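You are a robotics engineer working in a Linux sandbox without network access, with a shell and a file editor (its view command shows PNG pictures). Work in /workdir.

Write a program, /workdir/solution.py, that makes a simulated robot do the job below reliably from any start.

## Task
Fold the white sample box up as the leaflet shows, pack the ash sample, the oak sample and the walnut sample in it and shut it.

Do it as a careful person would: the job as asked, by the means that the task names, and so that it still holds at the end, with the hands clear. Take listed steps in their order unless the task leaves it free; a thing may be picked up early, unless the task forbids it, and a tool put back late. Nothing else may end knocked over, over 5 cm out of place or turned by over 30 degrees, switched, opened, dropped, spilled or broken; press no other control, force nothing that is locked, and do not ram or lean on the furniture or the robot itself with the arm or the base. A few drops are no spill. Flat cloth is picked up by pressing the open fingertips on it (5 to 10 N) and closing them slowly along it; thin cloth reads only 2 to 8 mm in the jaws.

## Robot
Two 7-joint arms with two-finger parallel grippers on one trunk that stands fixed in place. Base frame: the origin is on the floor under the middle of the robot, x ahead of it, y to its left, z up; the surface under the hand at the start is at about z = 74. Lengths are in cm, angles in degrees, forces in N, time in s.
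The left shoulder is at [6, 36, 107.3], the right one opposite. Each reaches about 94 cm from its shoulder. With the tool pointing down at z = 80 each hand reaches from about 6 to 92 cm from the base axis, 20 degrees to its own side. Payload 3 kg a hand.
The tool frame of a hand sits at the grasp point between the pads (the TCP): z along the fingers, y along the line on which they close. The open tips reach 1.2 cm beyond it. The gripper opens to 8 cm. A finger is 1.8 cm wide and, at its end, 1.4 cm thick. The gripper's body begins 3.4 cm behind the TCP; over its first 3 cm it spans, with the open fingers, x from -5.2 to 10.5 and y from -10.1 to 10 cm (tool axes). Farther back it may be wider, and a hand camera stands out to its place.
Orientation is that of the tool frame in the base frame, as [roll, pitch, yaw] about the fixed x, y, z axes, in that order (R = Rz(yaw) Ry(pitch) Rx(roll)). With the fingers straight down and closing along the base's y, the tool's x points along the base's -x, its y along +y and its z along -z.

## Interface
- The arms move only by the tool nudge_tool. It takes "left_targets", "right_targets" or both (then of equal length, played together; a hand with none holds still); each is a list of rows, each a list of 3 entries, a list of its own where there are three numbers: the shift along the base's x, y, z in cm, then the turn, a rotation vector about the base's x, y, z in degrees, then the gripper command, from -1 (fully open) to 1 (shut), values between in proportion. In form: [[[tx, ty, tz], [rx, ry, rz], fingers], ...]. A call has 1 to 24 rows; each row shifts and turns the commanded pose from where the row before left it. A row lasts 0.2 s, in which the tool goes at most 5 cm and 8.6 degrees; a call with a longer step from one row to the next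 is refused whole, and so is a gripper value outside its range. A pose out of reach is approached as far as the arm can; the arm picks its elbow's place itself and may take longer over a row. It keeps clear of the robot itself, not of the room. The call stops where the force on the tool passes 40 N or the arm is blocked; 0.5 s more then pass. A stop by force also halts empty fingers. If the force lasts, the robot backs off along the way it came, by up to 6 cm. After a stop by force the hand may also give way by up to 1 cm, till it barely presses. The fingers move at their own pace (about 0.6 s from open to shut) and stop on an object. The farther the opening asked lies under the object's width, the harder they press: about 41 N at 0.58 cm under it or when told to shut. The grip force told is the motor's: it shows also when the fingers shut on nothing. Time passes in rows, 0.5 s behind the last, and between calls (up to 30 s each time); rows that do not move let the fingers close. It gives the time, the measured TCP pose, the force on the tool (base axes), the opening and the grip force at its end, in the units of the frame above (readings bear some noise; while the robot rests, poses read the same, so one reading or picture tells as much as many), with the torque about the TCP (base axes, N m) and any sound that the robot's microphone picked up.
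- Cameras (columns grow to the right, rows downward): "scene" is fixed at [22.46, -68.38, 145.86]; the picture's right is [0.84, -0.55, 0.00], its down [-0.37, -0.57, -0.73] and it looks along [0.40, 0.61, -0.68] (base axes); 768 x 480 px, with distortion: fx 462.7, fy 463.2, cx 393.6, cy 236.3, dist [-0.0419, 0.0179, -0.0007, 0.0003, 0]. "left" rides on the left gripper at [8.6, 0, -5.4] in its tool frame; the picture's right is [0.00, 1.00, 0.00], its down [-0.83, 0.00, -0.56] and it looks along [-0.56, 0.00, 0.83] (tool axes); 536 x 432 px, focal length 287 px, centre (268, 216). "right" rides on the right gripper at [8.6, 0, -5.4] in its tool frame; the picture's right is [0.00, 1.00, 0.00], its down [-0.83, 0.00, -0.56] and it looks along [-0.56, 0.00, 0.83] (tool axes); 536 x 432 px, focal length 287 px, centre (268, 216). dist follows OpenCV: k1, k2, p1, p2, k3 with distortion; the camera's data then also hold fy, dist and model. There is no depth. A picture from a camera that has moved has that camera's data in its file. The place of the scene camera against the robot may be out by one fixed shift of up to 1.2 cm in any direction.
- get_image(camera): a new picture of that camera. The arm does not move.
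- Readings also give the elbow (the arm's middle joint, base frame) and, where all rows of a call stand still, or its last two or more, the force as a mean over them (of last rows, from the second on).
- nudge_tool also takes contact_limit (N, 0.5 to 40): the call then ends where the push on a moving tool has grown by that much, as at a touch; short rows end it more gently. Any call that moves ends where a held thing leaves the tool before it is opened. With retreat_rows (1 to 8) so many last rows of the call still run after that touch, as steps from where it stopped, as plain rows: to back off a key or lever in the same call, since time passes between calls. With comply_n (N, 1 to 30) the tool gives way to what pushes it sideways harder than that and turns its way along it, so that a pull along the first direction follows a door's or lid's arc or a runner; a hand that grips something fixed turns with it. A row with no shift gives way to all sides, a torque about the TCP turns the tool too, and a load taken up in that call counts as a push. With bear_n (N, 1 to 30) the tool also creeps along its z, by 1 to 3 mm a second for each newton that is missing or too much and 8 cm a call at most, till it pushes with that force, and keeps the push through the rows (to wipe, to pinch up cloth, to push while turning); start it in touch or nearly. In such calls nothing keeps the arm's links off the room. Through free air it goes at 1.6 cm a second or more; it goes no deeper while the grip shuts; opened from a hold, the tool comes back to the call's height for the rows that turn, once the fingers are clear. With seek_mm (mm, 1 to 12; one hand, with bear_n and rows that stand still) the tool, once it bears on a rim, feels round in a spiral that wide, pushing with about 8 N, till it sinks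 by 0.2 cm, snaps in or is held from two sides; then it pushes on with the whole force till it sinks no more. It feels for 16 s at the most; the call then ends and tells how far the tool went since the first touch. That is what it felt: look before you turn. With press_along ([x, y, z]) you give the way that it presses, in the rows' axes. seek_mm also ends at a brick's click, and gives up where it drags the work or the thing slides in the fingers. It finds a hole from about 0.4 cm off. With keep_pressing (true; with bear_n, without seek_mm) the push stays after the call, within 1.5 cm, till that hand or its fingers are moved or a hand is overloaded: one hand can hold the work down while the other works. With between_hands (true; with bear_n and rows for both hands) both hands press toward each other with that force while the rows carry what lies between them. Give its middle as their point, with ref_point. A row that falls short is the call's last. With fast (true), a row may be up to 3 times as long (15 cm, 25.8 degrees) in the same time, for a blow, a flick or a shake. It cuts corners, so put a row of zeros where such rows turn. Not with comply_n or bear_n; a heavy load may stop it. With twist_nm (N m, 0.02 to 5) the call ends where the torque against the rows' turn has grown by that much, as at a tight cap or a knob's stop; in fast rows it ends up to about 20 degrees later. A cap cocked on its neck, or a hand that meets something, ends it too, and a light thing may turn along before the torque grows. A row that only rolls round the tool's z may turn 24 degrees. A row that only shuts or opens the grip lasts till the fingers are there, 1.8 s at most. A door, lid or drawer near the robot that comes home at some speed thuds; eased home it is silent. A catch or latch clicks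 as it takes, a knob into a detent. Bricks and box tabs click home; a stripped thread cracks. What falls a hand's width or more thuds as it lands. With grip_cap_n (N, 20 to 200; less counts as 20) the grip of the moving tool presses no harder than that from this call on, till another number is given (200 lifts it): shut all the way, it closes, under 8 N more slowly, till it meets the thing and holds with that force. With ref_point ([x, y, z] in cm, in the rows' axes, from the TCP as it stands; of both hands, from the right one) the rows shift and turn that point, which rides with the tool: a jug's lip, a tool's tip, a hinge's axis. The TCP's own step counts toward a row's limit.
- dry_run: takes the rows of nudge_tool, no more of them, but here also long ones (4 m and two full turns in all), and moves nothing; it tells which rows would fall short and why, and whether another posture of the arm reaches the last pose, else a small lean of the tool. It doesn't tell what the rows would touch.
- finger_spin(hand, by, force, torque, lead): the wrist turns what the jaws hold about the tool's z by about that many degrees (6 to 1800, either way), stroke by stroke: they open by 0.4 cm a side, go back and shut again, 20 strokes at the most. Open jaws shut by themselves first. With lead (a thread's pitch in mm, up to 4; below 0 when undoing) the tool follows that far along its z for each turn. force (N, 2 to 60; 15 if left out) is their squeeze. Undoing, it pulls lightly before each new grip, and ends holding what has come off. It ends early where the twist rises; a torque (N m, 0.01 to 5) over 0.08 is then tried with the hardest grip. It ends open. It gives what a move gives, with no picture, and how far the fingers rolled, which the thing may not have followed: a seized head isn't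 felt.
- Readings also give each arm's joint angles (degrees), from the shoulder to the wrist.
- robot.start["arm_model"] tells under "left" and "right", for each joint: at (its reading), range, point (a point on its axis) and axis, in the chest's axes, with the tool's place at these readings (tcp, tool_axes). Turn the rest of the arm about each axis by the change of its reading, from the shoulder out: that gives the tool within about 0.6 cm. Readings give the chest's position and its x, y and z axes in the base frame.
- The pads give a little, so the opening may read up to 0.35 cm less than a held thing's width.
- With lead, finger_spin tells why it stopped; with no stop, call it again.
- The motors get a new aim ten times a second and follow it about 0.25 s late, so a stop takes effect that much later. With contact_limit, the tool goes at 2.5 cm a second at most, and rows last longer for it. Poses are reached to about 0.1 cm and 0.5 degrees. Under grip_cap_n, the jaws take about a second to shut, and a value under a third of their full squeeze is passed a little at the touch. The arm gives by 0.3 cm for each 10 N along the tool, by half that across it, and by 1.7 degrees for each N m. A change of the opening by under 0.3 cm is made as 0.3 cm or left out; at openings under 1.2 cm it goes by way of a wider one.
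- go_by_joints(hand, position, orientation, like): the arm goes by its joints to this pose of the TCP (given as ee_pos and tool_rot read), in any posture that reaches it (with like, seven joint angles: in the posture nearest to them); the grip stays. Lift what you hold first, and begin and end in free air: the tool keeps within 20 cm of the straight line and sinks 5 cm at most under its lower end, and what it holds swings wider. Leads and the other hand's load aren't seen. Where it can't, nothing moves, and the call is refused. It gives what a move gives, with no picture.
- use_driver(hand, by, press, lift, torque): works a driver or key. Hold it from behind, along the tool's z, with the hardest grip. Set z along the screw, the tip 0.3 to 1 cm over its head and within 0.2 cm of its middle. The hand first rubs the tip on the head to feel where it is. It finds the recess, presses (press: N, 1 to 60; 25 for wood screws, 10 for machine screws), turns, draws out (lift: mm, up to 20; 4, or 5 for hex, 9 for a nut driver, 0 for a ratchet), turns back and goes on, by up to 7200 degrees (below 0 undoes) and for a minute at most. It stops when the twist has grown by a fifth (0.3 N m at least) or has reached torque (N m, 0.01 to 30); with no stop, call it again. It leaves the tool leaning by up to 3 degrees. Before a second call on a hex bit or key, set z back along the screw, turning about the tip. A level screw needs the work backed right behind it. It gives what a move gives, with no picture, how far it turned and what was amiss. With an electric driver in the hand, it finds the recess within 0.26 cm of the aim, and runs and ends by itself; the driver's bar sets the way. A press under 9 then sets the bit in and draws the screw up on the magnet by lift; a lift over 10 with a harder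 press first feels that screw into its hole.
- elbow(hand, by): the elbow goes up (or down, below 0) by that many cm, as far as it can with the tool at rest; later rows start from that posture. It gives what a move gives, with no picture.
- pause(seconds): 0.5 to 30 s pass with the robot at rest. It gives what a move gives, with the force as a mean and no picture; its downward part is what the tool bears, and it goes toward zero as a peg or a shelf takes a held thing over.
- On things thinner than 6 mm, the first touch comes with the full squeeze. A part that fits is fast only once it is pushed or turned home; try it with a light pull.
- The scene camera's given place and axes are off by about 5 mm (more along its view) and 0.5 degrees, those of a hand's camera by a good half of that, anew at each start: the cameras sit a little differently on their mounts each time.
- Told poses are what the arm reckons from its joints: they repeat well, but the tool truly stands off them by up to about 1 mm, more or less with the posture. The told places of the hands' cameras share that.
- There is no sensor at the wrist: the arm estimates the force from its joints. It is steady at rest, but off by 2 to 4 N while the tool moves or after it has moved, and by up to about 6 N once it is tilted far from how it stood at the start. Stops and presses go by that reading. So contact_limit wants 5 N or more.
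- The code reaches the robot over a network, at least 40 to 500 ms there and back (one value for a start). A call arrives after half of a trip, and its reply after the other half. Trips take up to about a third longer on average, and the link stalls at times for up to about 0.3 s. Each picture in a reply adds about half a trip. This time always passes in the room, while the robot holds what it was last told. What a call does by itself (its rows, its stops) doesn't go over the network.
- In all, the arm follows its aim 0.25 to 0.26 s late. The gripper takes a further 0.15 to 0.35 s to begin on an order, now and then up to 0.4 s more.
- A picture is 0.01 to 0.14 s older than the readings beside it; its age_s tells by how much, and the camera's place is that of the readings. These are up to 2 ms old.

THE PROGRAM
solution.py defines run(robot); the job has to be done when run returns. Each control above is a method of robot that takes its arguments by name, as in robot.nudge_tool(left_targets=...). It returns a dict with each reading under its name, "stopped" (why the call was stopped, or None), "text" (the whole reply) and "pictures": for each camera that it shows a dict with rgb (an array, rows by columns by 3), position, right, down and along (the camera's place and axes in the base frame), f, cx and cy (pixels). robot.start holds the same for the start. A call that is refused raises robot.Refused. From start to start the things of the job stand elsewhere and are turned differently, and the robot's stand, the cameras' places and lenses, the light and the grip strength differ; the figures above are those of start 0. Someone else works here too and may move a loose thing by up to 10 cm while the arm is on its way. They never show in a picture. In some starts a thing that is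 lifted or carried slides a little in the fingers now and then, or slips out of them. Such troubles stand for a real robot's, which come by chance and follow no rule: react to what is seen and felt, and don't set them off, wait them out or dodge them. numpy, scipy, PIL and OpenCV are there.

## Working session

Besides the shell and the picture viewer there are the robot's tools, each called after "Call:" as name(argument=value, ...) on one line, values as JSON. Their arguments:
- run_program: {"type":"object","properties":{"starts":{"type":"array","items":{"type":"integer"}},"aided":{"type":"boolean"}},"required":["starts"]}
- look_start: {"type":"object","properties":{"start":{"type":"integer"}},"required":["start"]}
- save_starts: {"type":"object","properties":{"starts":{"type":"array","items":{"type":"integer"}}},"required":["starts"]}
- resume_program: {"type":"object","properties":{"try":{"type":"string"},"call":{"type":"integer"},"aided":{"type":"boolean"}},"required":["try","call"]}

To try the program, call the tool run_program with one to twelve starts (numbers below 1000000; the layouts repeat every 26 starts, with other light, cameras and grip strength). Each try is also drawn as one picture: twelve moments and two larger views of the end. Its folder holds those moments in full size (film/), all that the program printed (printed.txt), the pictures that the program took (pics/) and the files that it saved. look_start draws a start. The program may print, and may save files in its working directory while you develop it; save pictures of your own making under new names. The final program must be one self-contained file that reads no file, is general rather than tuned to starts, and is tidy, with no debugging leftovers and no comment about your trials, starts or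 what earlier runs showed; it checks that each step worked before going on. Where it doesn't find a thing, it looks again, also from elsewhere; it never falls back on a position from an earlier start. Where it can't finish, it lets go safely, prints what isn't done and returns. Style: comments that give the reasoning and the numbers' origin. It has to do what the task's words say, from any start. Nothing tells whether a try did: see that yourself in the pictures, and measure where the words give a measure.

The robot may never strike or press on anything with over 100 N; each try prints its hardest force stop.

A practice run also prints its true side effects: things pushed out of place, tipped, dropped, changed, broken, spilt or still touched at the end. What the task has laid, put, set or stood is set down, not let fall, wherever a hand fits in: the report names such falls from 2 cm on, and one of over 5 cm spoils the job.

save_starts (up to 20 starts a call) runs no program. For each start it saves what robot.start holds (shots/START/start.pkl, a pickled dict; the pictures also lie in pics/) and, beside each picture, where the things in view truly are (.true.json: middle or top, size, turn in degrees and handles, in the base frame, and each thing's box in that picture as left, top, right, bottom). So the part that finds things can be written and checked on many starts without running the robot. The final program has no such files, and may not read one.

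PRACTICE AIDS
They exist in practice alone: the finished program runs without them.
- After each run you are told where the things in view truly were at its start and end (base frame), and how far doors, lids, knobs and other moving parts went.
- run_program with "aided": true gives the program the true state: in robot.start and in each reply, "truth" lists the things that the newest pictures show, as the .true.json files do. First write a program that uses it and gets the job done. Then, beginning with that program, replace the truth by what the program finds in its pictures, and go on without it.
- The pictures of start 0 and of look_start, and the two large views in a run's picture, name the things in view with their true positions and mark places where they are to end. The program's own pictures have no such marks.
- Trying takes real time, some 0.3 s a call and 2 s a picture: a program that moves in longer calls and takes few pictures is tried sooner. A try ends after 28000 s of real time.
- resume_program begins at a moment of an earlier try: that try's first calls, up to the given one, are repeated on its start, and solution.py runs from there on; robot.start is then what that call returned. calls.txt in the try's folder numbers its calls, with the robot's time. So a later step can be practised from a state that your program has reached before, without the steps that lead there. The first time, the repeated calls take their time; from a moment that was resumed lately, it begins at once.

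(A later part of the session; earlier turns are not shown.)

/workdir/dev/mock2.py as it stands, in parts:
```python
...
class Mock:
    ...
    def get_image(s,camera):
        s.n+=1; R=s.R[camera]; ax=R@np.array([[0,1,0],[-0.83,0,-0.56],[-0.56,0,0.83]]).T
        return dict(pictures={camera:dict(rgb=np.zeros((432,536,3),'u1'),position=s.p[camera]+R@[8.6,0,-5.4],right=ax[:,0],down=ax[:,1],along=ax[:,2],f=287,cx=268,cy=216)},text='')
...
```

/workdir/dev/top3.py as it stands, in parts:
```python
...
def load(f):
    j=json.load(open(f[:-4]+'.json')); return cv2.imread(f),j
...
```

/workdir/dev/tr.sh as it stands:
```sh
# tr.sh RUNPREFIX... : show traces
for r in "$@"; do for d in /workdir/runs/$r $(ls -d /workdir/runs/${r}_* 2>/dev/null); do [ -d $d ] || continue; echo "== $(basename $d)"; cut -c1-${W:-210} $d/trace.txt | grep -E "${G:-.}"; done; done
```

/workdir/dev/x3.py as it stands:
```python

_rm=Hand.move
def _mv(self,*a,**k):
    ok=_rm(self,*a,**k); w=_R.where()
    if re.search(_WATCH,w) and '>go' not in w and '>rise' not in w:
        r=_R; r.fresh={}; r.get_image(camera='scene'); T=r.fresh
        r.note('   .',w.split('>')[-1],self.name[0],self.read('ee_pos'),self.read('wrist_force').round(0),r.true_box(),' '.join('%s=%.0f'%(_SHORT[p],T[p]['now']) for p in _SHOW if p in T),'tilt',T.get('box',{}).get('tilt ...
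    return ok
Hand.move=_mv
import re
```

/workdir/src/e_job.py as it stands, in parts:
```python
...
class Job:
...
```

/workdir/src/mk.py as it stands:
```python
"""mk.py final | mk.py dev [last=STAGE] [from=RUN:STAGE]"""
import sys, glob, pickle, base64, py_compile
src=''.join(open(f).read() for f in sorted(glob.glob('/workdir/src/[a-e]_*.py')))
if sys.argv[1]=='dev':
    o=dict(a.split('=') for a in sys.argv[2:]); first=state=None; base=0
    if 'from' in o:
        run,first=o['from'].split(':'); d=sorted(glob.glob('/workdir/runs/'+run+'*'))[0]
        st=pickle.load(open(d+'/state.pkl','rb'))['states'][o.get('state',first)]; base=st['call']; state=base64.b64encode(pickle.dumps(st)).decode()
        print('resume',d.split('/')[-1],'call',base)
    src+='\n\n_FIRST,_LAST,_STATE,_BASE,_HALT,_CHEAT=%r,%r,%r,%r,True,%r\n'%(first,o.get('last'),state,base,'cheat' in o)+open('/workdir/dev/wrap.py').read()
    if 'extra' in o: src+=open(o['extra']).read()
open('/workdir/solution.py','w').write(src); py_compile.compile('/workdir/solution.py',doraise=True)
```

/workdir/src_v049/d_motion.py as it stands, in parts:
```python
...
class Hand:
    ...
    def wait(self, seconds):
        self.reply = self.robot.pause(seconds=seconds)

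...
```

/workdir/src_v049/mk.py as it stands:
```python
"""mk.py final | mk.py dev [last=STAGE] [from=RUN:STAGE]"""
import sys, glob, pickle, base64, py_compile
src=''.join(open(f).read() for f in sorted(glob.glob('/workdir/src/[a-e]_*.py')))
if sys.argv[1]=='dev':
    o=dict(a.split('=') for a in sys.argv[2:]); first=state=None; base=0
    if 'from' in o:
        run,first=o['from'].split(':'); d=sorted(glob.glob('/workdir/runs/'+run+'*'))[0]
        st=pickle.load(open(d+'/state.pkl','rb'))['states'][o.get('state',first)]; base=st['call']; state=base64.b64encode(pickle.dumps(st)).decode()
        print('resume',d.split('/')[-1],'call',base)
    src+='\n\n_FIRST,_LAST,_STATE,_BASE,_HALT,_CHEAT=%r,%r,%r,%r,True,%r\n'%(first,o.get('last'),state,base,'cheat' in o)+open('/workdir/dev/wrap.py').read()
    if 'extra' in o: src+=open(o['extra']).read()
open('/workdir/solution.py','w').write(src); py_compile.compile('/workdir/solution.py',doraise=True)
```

```bash
cd /workdir; python3 - <<'E'
import pickle
L=pickle.load(open('/workdir/runs/050_start18/log.pkl','rb'))
for n in (605,606,608,640):
    l=L[n-442]; r=l['r']; print(n,r['stopped'],r['right_tool_rot'],r['right_wrist_torque'],r['right_joint angles'],len(l['kw'].get('right_targets',[]))); print([x for x in r['text'].split('\n') if not x.startswith(('left_','right_','t:','chest'))])
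E
sed -n '/def shut/,/^def /p' dev/steps.py | head -80; ls runs/050_start18/film | head -20
```

```text
605 None [149.8, 0.0, 178.5] [0.03, -0.1, 0.19] [-59.5, 76.7, 81.5, 111.9, -58.2, 54.9, 42.4] 24
["right joints allow a turn about the tool's z of: [130.0, -250.0]"]
606 None [149.0, -0.1, 178.5] [-0.06, -0.09, 0.31] [-43.2, 79.5, 75.4, 105.0, -63.3, 47.5, 50.7] 16
["right joints allow a turn about the tool's z of: [130.0, -260.0]"]
608 stopped in row 14 (right hand): the force on the tool changed by as much as was asked; the commanded pose now lies on the row's line, as far along as the tool got [146.7, -0.1, 178.3] [-0.06, -0.13, 0.06] [-40.8, 81.2, 69.8, 103.5, -62.4, 40.8, 48.1] 14
["right joints allow a turn about the tool's z of: [140.0, -260.0]", "stopped in row 14 (right hand): the force on the tool changed by as much as was asked; the commanded pose now lies on the row's line, as far along as the tool got"]
640 stopped in row 16 (right hand): the force on the tool changed by as much as was asked; the commanded pose now lies on the row's line, as far along as the tool got [148.9, 0.3, 179.9] [0.19, 0.06, 0.18] [-46.4, 78.2, 78.4, 106.5, -61.2, 50.4, 48.3] 18
["right joints allow a turn about the tool's z of: [130.0, -260.0]", "stopped in row 16 (right hand): the force on the tool changed by as much as was asked; the commanded pose now lies on the row's line, as far along as the tool got"]
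def shut(g):
    L,R=g.left,g.right; b=g.box
    stop=lambda y: b.pose((0,y,4.3),-90,(0,25),(-0.9,0,1.2))
    travel(L,stop(10.5),6); L.move(stop(8.9),step=0.3)
    rest=180-g.a.get('BW',45)-0.77*g.a.get('LID',0)
    travel(R,closer(g,rest)+Y*-3,8,high=24)
    R.move(*[closer(g,a) for a in np.linspace(rest,52,14)],step=1.0,contact_limit=20); g.info(R,'52'); g.look('',('scene','left'))
    L.move(stop(14.5))
    R.move(*[closer(g,a) for a in np.linspace(52,24,8)],step=0.7,contact_limit=20); g.info(R,'24'); g.look('',('scene','left'))
    fl=g.a.get('FL',60)
    L.move(tucker(g,24,fl,3.4,1.5)+Y*3); L.move(tucker(g,24,fl,3.4,1.0))
    L.move(*[tucker(g,24,a,3.4) for a in np.linspace(fl,102,8)],step=0.4,contact_limit=15); g.info(L,'tuck'); g.look('',('scene','left'))
    for phi,s in ((20,3.4),(17,3.2),(14,2.6),(12,2.1)):
        R.move(closer(g,phi),step=0.4); L.move(tucker(g,phi,101,s),step=0.4); g.info(L,'down'); g.look('',('scene','left'))
    L.move(L.pose+vec(0,4,1),step=1); g.look('off',('scene','left'))
    R.move(*[closer(g,a) for a in np.linspace(12,0,5)],step=0.3,contact_limit=25); g.info(R,'0'); g.look('',('scene','left'))
    g.pause(15)
    R.move(R.pose+vec(0,-1,2),step=0.3); g.look('eased',('scene','left')); away(R,20); away(L,14); g.pause(10); g.look('free',('scene','left','right'))
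00_639s.png
01_674s.png
02_749s.png
03_790s.png
04_879s.png
05_916s.png
06_1025s.png
07_1080s.png
08_1199s.png
09_1269s.png
10_1414s.png
11_1472s.png
```

```bash
cd /workdir; cat > /tmp/x.py <<'E'
_WATCH,_SHOW='close_lid',('back wall','lid','flap','far wing','near wing')
E
cat dev/x3.py >> /tmp/x.py; cat >> /tmp/x.py <<'E'

_cl=Job.close_lid
def _once(self):
    _cl(self); self.right.wait(5); _R.get_image(camera='scene'); raise _Halt
Job.close_lid=_once
E
python3 src/mk.py dev from=050_start18:shut extra=/tmp/x.py
```

```text
resume 050_start18 call 588
```

Call:
resume_program(try="050_start18", call=588, aided=true)

```text
start 18: the program ran to its end; ended at 1315 s after 53 calls; force stops 0; side effects: none; picture: runs/051_start18/film.png
truly, at the start (base frame, cm): white sample box middle [70.2, -5.5, 74.1], turned -163.0 degrees; ash sample middle [62.6, 22.2, 74.8], turned 89.0 degrees; white sample box inside top [70.3, -5.6, 74.3], turned -163.0 degrees; oak sample middle [70.3, 26.2, 74.8], turned -90.0 degrees; walnut sample middle [92.1, 29.4, 74.8], turned -119.0 degrees; white sample box right side middle [59.1, -8.9, 74.1], turned to 0.0 degrees (shut 90.0, open 0.0); white sample box inner wall middle [65.3, 10.5, 74.1], turned to -0.0 degrees (shut 90.0, open 0.0); white sample box right front ear middle [55.8, 1.8, 74.1], turned to -0.0 degrees (shut 90.0, open 0.0); white sample box wall top middle [66.1, 7.8, 74.1], turned to -0.0 degrees (shut 90.0, open 0.0); white sample box right back ear middle [62.4, -19.5, 74.1], turned to 0.0 degrees (shut 90.0, open 0.0); white sample box front wall middle [66.9, 5.2, 74.1], turned to -0.0 degrees (shut 90.0, open 0.0); white sample box back wall middle [73.5, -16.1, 74.1],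 turned to -0.0 degrees (shut 90.0, open 0.0); white sample box right lid wing middle [66.6, -29.7, 74.1], turned to 0.0 degrees (shut 90.0, open 0.0); white sample box left front ear middle [77.9, 8.7, 74.1], turned to -0.0 degrees (shut 90.0, open 0.0)
truly, at the end (base frame, cm): white sample box middle [66.3, -0.4, 74.1], turned 179.0 degrees; ash sample middle [72.3, -1.2, 75.1], turned 89.0 degrees; white sample box inside top [66.3, -0.6, 74.3], turned 179.0 degrees; oak sample middle [60.3, -1.0, 75.1], turned -92.0 degrees; walnut sample middle [66.2, -1.0, 75.1], turned -92.0 degrees; white sample box wall top middle [66.4, 7.9, 79.1], turned to 85.9 degrees (shut 90.0, open 0.0); white sample box back wall middle [66.1, -9.2, 76.6], turned to 87.5 degrees (shut 90.0, open 0.0); white sample box lid middle [66.3, -1.2, 78.8], turned to 94.4 degrees (shut 90.0, open 0.0); white sample box front wall middle [66.5, 8.2, 76.6], turned to 89.4 degrees (shut 90.0, open 0.0); white sample box inner wall middle [66.4, 7.5, 76.7], turned to 93.2 degrees (shut 90.0, open 0.0); white sample box left back ear middle [72.5, -8.9, 76.6], turned to 89.4 degrees (shut 90.0, open 0.0); white sample box right back ear middle [59.7, -8.7, 76.6], turned to 89.4 degrees (shut 90.0, open 0.0); white sample box left lid wing middle [75.0, -1.1, 76.9], turned to 89.8 degrees (shut 90.0, open 0.0); white sample box right lid wing middle [57.5, -0.7, 76.9], turned to 89.0 degrees (shut 90.0, open 0.0); white sample box left side middle [75.4, -0.6, 76.6], turned to 89.6 degrees (shut 90.0, open 0.0); white sample box right side middle [57.1, -0.3, 76.6], turned to 89.6 degrees (shut 90.0, open 0.0)
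truly, parts that move: white sample box right side turns from 90 (shut) to 0 (open) degrees: 0 at the start, 0 to 89.6 on the way, 89.6 at the end; white sample box inner wall turns from 90 (shut) to 0 (open) degrees: -0 at the start, -0 to 93.2 on the way, 93.2 at the end; white sample box right front ear turns from 90 (shut) to 0 (open) degrees: -0 at the start, -0 to 89.6 on the way, 89.6 at the end; white sample box wall top turns from 90 (shut) to 0 (open) degrees: -0 at the start, -0 to 86.5 on the way, 85.9 at the end; white sample box right back ear turns from 90 (shut) to 0 (open) degrees: 0 at the start, 0 to 90 on the way, 89.4 at the end; white sample box front wall turns from 90 (shut) to 0 (open) degrees: -0 at the start, -0 to 89.4 on the way, 89.4 at the end; white sample box back wall turns from 90 (shut) to 0 (open) degrees: -0 at the start, -0.2 to 90.5 on the way, 87.5 at the end; white sample box right lid wing turns from 90 (shut) to 0 (open) degrees: 0 at the start, 0 to 90.2 on the way, 89 at the end
```

```bash
cd /workdir; W=200 sh dev/tr.sh 051; cat dev/mont.py | head -30; ls runs/051_start18/pics/*scene.png | wc -l; python3 dev/mont.py 051_start18 scene 3 3 crop 370 150 570 330 sel 3,4,5,7,9,11,13,14,15
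```

```text
== 051_start18
[588 1208s] ## shut
[597 1221s] fit ok ag 0.92 [66.4 -1.  -1.5] err [ 0.05 -0.18 -0.32] BW=38/34(1.00) LID=-6/-0(0.98)  cpu 2.2
[597 1221s] ## raise_back
[602 1233s]    . close_lid:1449 l [66.7  9.2 79. ] [ 0.  2. -1.] [66.4 -1.  -1.1] BW=34 FL=58 FWG=90 tilt 0
[608 1262s]    . close_lid:1451 r [66.2 -7.7 86.7] [1. 0. 4.] [66.3 -0.9 -1. ] BW=90 LID=38 FL=58 FWG=90 NWG=90 tilt 0
[610 1263s]    . close_lid:1453 l [66.8 14.8 79. ] [ 1. -1.  0.] [66.3 -0.9 -1. ] BW=90 LID=37 FL=58 FWG=90 NWG=90 tilt 0
[612 1267s]    . close_lid:1454 r [66.2 -6.7 80.9] [ 1. -2.  5.] [66.3 -0.5 -1. ] BW=90 LID=65 FL=58 FWG=90 NWG=90 tilt 0
[614 1269s]    . close_lid:1455 l [66.7 10.6 85.5] [ 1.  1. -0.] [66.3 -0.3 -1. ] BW=90 LID=65 FL=58 FWG=90 NWG=90 tilt 0
[616 1272s]    . close_lid:1457 l [66.7  7.8 83. ] [0. 4. 1.] [66.3 -0.4 -1. ] BW=88 LID=69 FL=102 FWG=90 NWG=90 tilt 0
[618 1274s]    . close_lid:1459 r [66.2 -6.5 80.7] [ 1. -3.  4.] [66.3 -0.4 -1. ] BW=87 LID=73 FL=101 FWG=90 NWG=90 tilt 0
[620 1276s]    . close_lid:1460 l [66.7  8.  82. ] [-0.  2.  1.] [66.3 -0.4 -1. ] BW=86 LID=75 FL=101 FWG=90 NWG=90 tilt 0
[622 1277s]    . close_lid:1459 r [66.2 -6.5 80.5] [ 0. -1.  4.] [66.3 -0.4 -1. ] BW=86 LID=77 FL=100 FWG=90 NWG=90 tilt 0
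[624 1279s]    . close_lid:1460 l [66.7  8.1 81.3] [0. 3. 0.] [66.3 -0.4 -1. ] BW=86 LID=78 FL=100 FWG=90 NWG=90 tilt 0
[626 1280s]    . close_lid:1459 r [66.2 -6.3 80.4] [ 1. -2.  3.] [66.3 -0.4 -1. ] BW=86 LID=80 FL=99 FWG=90 NWG=89 tilt 0
[628 1282s]    . close_lid:1460 l [66.7  8.2 81.1] [ 0.  3. -0.] [66.3 -0.5 -1. ] BW=86 LID=81 FL=96 FWG=90 NWG=89 tilt 0
[630 1283s]    . close_lid:1459 r [66.2 -6.3 80.3] [ 1. -1.  4.] [66.3 -0.5 -1. ] BW=86 LID=82 FL=95 FWG=90 NWG=89 tilt 0
[632 1285s]    . close_lid:1460 l [66.7  8.2 81. ] [-0.  2. -1.] [66.3 -0.5 -1. ] BW=86 LID=82 FL=93 FWG=90 NWG=89 tilt 0
[634 1287s]    . close_lid:1461 l [66.6 12.1 82. ] [ 1. -1. -1.] [66.3 -0.4 -1. ] BW=86 LID=82 FL=92 FWG=90 NWG=89 tilt 0
[636 1290s]    . close_lid:1462 r [66.2 -6.1 79.4] [-1.  1.  3.] [66.3 -0.4 -1. ] BW=88 LID=94 FL=86 FWG=90 NWG=89 tilt 0
[639 1308s]    . close_lid:1464 r [66.2 -7.  81.4] [ 0.  1. -0.] [66.3 -0.4 -1. ] BW=88 LID=94 FL=85 FWG=90 NWG=89 tilt 0
[641 1314s] ## end
import cv2,glob,sys,numpy as np,os
# usage: mont.py run cam cols scale [crop l t r b] [sel i,j,..]
run=sorted(glob.glob('runs/*'))[-1] if sys.argv[1]=='-' else glob.glob('runs/'+sys.argv[1]+'*')[0]
cam,cols,sc=sys.argv[2],int(sys.argv[3]),float(sys.argv[4])
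a=sys.argv[5:]
f=sorted(glob.glob(f'{run}/pics/*{cam}.png' if cam!='all' else f'{run}/pics/*.png'))
crop=None
if 'crop' in a: i=a.index('crop'); crop=list(map(int,a[i+1:i+5]))
if 'sel' in a:
    q=a[a.index('sel')+1]
    f=f[slice(*[int(x) if x else None for x in q.split(':')])] if ':' in q else [f[int(i)] for i in q.split(',')]
ims=[]
for x in f:
    im=cv2.imread(x)
    if crop: im=im[crop[1]:crop[3],crop[0]:crop[2]]
    im=cv2.resize(im,None,fx=sc,fy=sc,interpolation=cv2.INTER_CUBIC if sc>1 else cv2.INTER_AREA)
    cv2.putText(im,os.path.basename(x)[:-4],(3,14),0,.5,(0,0,255),1); ims.append(im)
H=max(i.shape[0] for i in ims);W=max(i.shape[1] for i in ims)
ims=[cv2.copyMakeBorder(i,0,H-i.shape[0],0,W-i.shape[1],0) for i in ims]
while len(ims)%cols: ims.append(ims[0]*0)
cv2.imwrite('v/a.png',np.vstack([np.hstack(ims[i:i+cols]) for i in range(0,len(ims),cols)]))
print(run,len(f))
18
runs/051_start18 9
```

View /workdir/v/a.png

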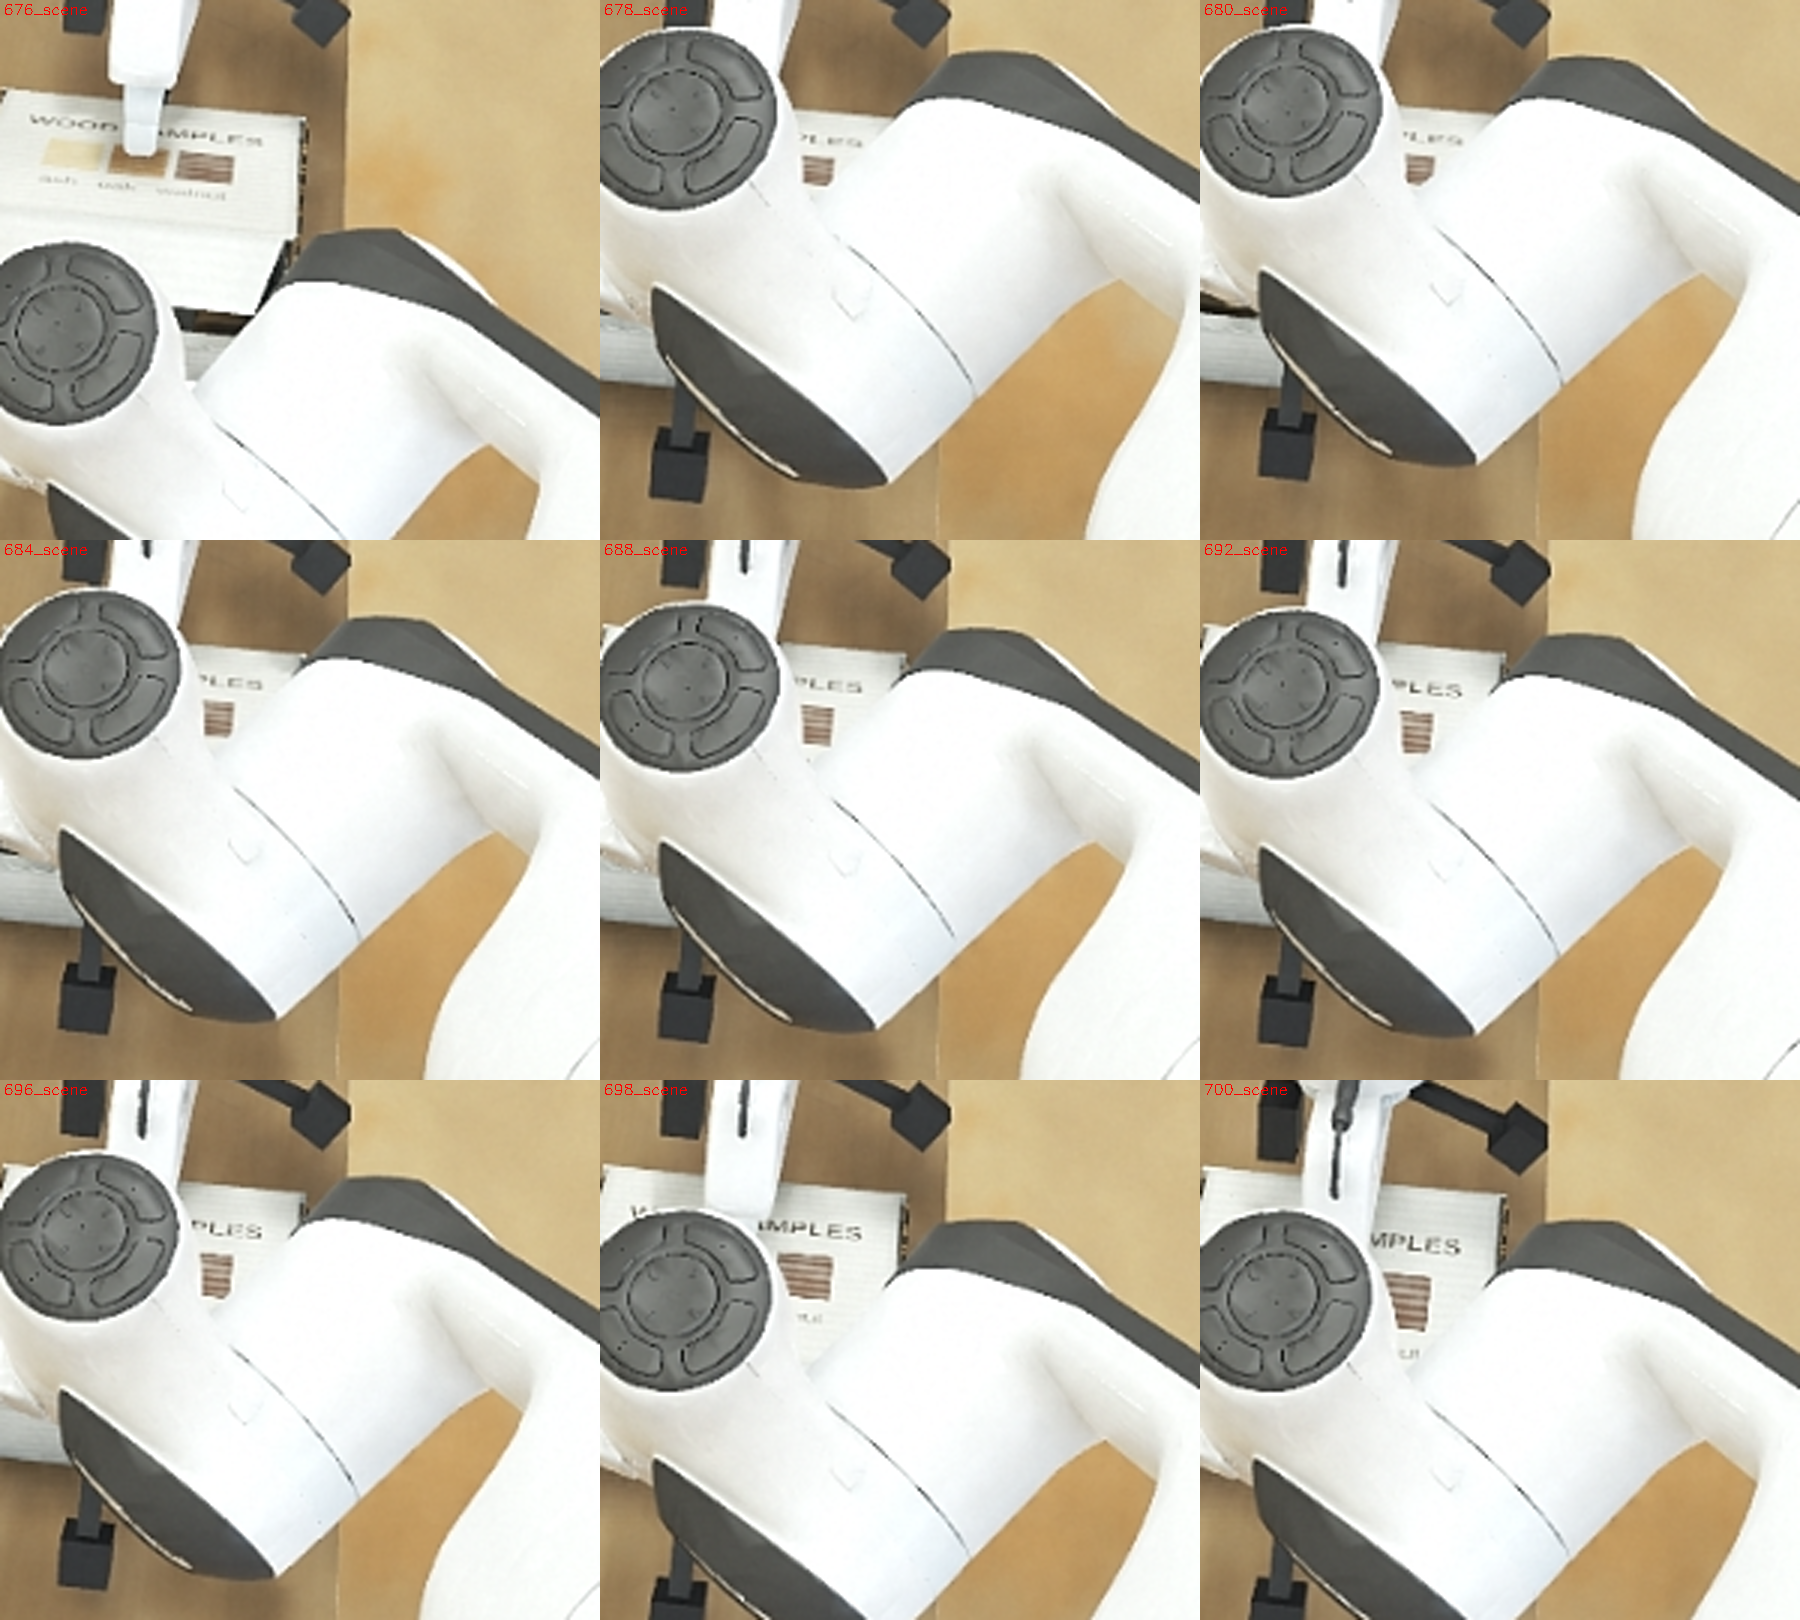

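```bash
cd /workdir && wc -l src/*.py
```

```text
   64 src/a_base.py
  229 src/b_model.py
  296 src/c_vision.py
  172 src/d_motion.py
  741 src/e_job.py
   12 src/mk.py
 1514 total
```

```bash
cd /workdir && cat src/a_base.py src/b_model.py
```

```text
"""Fold the white sample box as its leaflet shows, pack the three wood samples and shut it.

Lengths are in cm, angles in degrees and forces in N. The box frame has its origin on the table under the
middle of the box's floor. Y points to the front wall, X to the side that lies farther from the robot.
"""
import itertools
import math

import cv2
import numpy as np
from scipy import ndimage, optimize, spatial
from scipy.spatial.transform import Rotation

X, Y, Z = np.eye(3)
TABLE = 74.0  # height of the table top, from the task


class Stuck(Exception):
    """A step that could not be done."""


class Blocked(Exception):
    """A hand met something on its way; worth a new look and another try."""


def vec(*parts):
    return np.array(parts, float)


def norm(v):
    return np.linalg.norm(v, axis=-1)


def unit(v):
    return v / (norm(v)[..., None] + 1e-9)


def sind(angle):
    return np.sin(np.radians(angle))


def cosd(angle):
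    return np.cos(np.radians(angle))


def wrap(angle, period=360):
    return (angle + period / 2) % period - period / 2


def turning(axis, angles):
    """Rotation matrices about a unit axis, for one angle or an array of them."""
    cross = np.cross(np.eye(3), axis)
    angles = np.asarray(angles, float)[..., None, None]
    return np.eye(3) + sind(angles) * cross + (1 - cosd(angles)) * (cross @ cross)


def arc(out, length, angle):
    """Where the end of a strip is, from its crease, when it has been raised from the direction `out`."""
    return length * (out * cosd(angle) + Z * sind(angle))


def span(half, step):
    """Values from -half to half."""
    return step * np.arange(-round(half / step), round(half / step) + 1)


# ---------------------------------------------------------------------------------------------------------
# The things: the box as a tree of hinged panels, and a sample as a block
# ---------------------------------------------------------------------------------------------------------

CARD = 0.3  # thickness of the card; the creases turn about its middle


def both_sides(name, parent, outline):
    """A panel of the far side and its mirror image on the near side."""
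    return {f'{side} {name}': (parent.format(side), [(sign * x, y) for x, y in outline])
            for side, sign in (('far', 1), ('near', -1))}


# Each panel's parent and its outline on the flat blank, measured in pictures. An outline begins with the
# two ends of the panel's crease.
PANELS = {
    **both_sides('side', 'floor', [(9.15, -8.32), (9.15, 8.32), (14.15, 8.32), (14.15, -8.32)]),
    **both_sides('back ear', '{} side', [(9.55, -8.32), (13.97, -8.32), (13.97, -12), (12.93, -14.07), (9.55, -14.07)]),
    **both_sides('front ear', '{} side', [(9.55, 8.32), (13.97, 8.32), (13.97, 12.3), (12.93, 14.35), (9.55, 14.35)]),
    'front wall': ('floor', [(-9.25, 8.66), (9.25, 8.66), (9.25, 13.56), (-9.25, 13.56)]),
    'wall top': ('front wall', [(-8.95, 13.56), (8.95, 13.56), (8.95, 14.24), (-8.95, 14.24)]),
    'inner wall': ('wall top', [(-8.98, 14.24), (8.98, 14.24), (8.68, 18.95), (-8.68, 18.95)]),
    'back wall': ('floor', [(-9.15, -8.66), (9.15, -8.66), (9.15, -13.56), (-9.15, -13.56)]),
    'lid': ('back wall', [(-8.69, -13.56), (8.69, -13.56), (8.69, -29.86), (-8.69, -29.86)]),
    **both_sides('wing', 'lid', [(8.69, -29.4), (8.69, -14.05), (10.5, -14.88), (11.9, -16.68), (12.9, -18.75),
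                                 (12.9, -27.73)]),
    'flap': ('lid', [(-8.3, -29.86), (8.3, -29.86), (7.15, -34.08), (-7.15, -34.08)]),
}
FLOOR = [(9.15, 8.66), (9.15, -8.66), (-9.15, -8.66), (-9.15, 8.66)]


class Edge:
    """A straight edge of a flat, convex face, with marks along it to be compared with pictures."""

    def __init__(self, a, b, inside):
        self.middle, self.length = (a + b) / 2, norm(b - a)
        self.along = (b - a) / self.length
        inward = inside - a - self.along * ((inside - a) @ self.along)
        self.inward = inward / norm(inward)
        n = round(self.length)
        points = a + np.outer(np.arange(n) + 0.5, b - a) / max(n, 1)
        points = points[(points[:, 1] < 18.9) | (np.abs(np.abs(points[:, 0]) - 5.1) > 2)]  # not across the two tabs
        # A mark is a point on the edge and two helpers, just along the edge and just inside the face.
        self.marks = points[:, None] + 0.1 * np.array([0 * a, self.along, self.inward])


def edges(outline, z):
    corners = np.c_[outline, np.full(len(outline), z)]
    return [Edge(a, b, corners.mean(0)) for a, b in zip(corners, np.roll(corners, -1, 0))]


def carried(frame, marks):
    rotation, shift = frame
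    return np.einsum('nij,mkj->nmki', rotation, marks, optimize=True) + shift[:, None, None]


class Thing:
    """A thing on the table. Its state is x, y, turn and whatever else its kind needs."""

    NAMES = ['x', 'y', 'turn']

    def __init__(self, *state):
        self.state = np.zeros(len(self.NAMES))
        self.state[:len(state)] = state

    def __getitem__(self, name):
        return self.state[self.NAMES.index(name)]

    def __setitem__(self, name, value):
        self.state[self.NAMES.index(name)] = value

    @property
    def centre(self):
        return vec(self['x'], self['y'], TABLE)

    @property
    def axes(self):
        return turning(Z, self['turn'])

    def point(self, local):
        return self.centre + np.asarray(local, float) @ self.axes.T

    def local(self, point):
        return (point - self.centre) @ self.axes

    def copy(self):
        return type(self)(*self.state)

    def varied(self, shifts):
        """All the states that the given shifts of single values combine to."""
        grid = np.stack(np.meshgrid(*shifts.values(), indexing='ij'), -1).reshape(-1, len(shifts))
        states = np.tile(self.state, (len(grid), 1))
        states[:, [self.NAMES.index(name) for name in shifts]] += grid
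        return states

    @staticmethod
    def frame(states):
        return turning(Z, states[:, 2]), np.c_[states[:, :2], np.full(len(states), TABLE)]


EDGES = {'floor': edges(FLOOR, CARD / 2), **{name: edges(PANELS[name][1], CARD / 2) for name in PANELS}}


def is_cut(panel, edge):
    """Whether the card ends at this edge of a panel, rather than going on in a crease."""
    return all(norm(edge.middle - EDGES[name][0].middle) > 0.6 for name in PANELS if panel in (name, PANELS[name][0]))


def with_riders(panels):
    """The panels and all that hang on them."""
    moving = list(panels)
    for name, (parent, _) in PANELS.items():
        if parent in moving:
            moving.append(name)
    return moving


class Box(Thing):
    NAMES = Thing.NAMES + list(PANELS)
    TOLERANCE = 0.17  # how far an edge may be from its mark
    # All the marks on the flat blank, the panel that each is on, and whether it's on a cut edge
    MARKS, OWNER, CUT = map(np.array, zip(*[(mark, panel, is_cut(panel, edge))
                                            for panel in EDGES for edge in EDGES[panel] for mark in edge.marks]))

    def expect(self, angles):
        for name, angle in angles.items():
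            self[name] = angle

    def encloses(self, points):
        """Whether points lie between the walls."""
        return np.all(np.abs(self.local(points)[..., :2]) < (9.4, 8.8), -1)

    def lid_slope(self):
        """The angle over the table at which the lid's end stands from the back wall's foot."""
        _, back, up = arc(Y, 4.9, self['back wall']) + arc(Y, 16.3, self['back wall'] + self['lid'])
        return math.degrees(math.atan2(up, back))

    def front_strip(self):
        """How far the inner wall's free edge is from the front wall's foot, and at what angle over the table."""
        angles = np.cumsum([self['front wall'], self['wall top'], self['inner wall']])
        _, out, up = sum(arc(Y, length, angle) for length, angle in zip((4.9, 0.68, 4.71), angles))
        return math.hypot(out, up), math.degrees(math.atan2(up, out))

    def frames(self, states):
        """For each panel, the rotations and shifts that carry it from the flat blank to its place."""
        frames = {'floor': self.frame(states)}
        for i, (name, (parent, _)) in enumerate(PANELS.items()):
            crease = EDGES[name][0]
            fold = turning(np.cross(crease.inward, Z), states[:, 3 + i])
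            rotation, shift = frames[parent]
            frames[name] = rotation @ fold, shift + np.einsum('nij,nj->ni', rotation, crease.middle - fold @ crease.middle)
        return frames

    def marks(self, states, eye, chosen=True):
        """The chosen marks, on the faces that their panels turn to the eye."""
        marks = []
        for panel, (rotation, shift) in self.frames(states).items():
            points = carried((rotation, shift), self.MARKS[chosen & (self.OWNER == panel)])
            normal = rotation[:, None, None, :, 2]
            side = np.sign(np.sum((eye - points[:, :1, :1]) * normal, -1, keepdims=True))
            marks.append(points + side * normal * CARD / 2)
        return np.concatenate(marks, 1)

    def hides(self, points, eye):
        """Which of the points lie behind a panel."""
        hidden = np.zeros(len(points), bool)
        for panel, (rotation, shift) in self.frames(self.state[None]).items():
            start, ends = (eye - shift[0]) @ rotation[0], (points - shift[0]) @ rotation[0]
            share = (start[2] - CARD / 2) / (start[2] - ends[:, 2] + 1e-9)
            hits = start + share[:, None] * (ends - start)
            inside = np.all([(hits - edge.middle) @ edge.inward > -0.1 for edge in EDGES[panel]], 0)
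            hidden |= inside & (share > 0) & (share < 1)
        return hidden

    def showing(self, eye):
        """Which marks can be made out. White on white can't: beside them must be the room, or the card's cut edge."""
        point, ahead, inside = self.marks(self.state[None], eye)[0].transpose(1, 0, 2)
        sight, inward = unit(point - eye), unit(inside - point)
        across = unit(np.cross(sight, ahead - point))
        beside = point - 1.5 * CARD * across * np.sign(np.sum(across * inward, 1, keepdims=True))
        cut_shows = self.CUT & (np.sum(sight * inward, 1) > 0.35)  # then it looks at least 0.1 cm wide
        return ~self.hides(point, eye) & (cut_shows | ~self.hides(eye + 5 * (beside - eye), eye))

    @staticmethod
    def contrast(step):
        """How much whiter a face is than what lies beside it: the table and the card's cut edges are brown.

        From wood to card, the logarithm of blue over red rises by about 0.5. Half of that counts in full.
        """
        return step @ vec(-1, 0.35, 1) / 0.25


class Sample(Thing):
    NAMES = Thing.NAMES + ['ground']  # the height of what it lies on
    TOLERANCE = 0.25
    SIZE = vec(11, 4, 1.7)
    EDGES = edges([(5.5, 2), (-5.5, 2), (-5.5, -2), (5.5, -2)], SIZE[2])

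    def marks(self, states, eye, chosen=slice(None)):
        """Marks round the top, and again round the whole outline, which runs along the foot of the sides in sight."""
        top = carried(self.frame(states), np.concatenate([edge.marks for edge in self.EDGES])) + self['ground'] * Z
        facing = np.sum((eye - top[:, :, :1]) * (top[:, :, :1] - top[:, :, 2:]), -1, keepdims=True) > 0
        return np.concatenate([top, top - facing * Z * self.SIZE[2]], 1)[:, chosen]

    @property
    def rim(self):
        return self.point([edge.middle + edge.along * edge.length * k for edge in self.EDGES for k in span(0.5, 0.1)])

    def around(self, half_x, half_y):
        """States within so many cm of this one, turned every way."""
        return self.varied({'x': span(half_x, 0.8), 'y': span(half_y, 0.8), 'turn': np.arange(0, 180, 10)})

    @property
    def centre(self):
        return vec(self['x'], self['y'], TABLE + self['ground'])

    def gap(self, points):
        """How far points are from the sample, seen from above."""
        return norm(np.maximum(np.abs(self.local(points)) - self.SIZE / 2, 0)[..., :2])

    def showing(self, eye):
        return np.ones(2 * sum(len(edge.marks) for edge in self.EDGES), bool)

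    @staticmethod
    def contrast(step):
        """Any change of colour counts: a sample may be lighter or darker than what it lies on."""
        return norm(step) / 0.25
```

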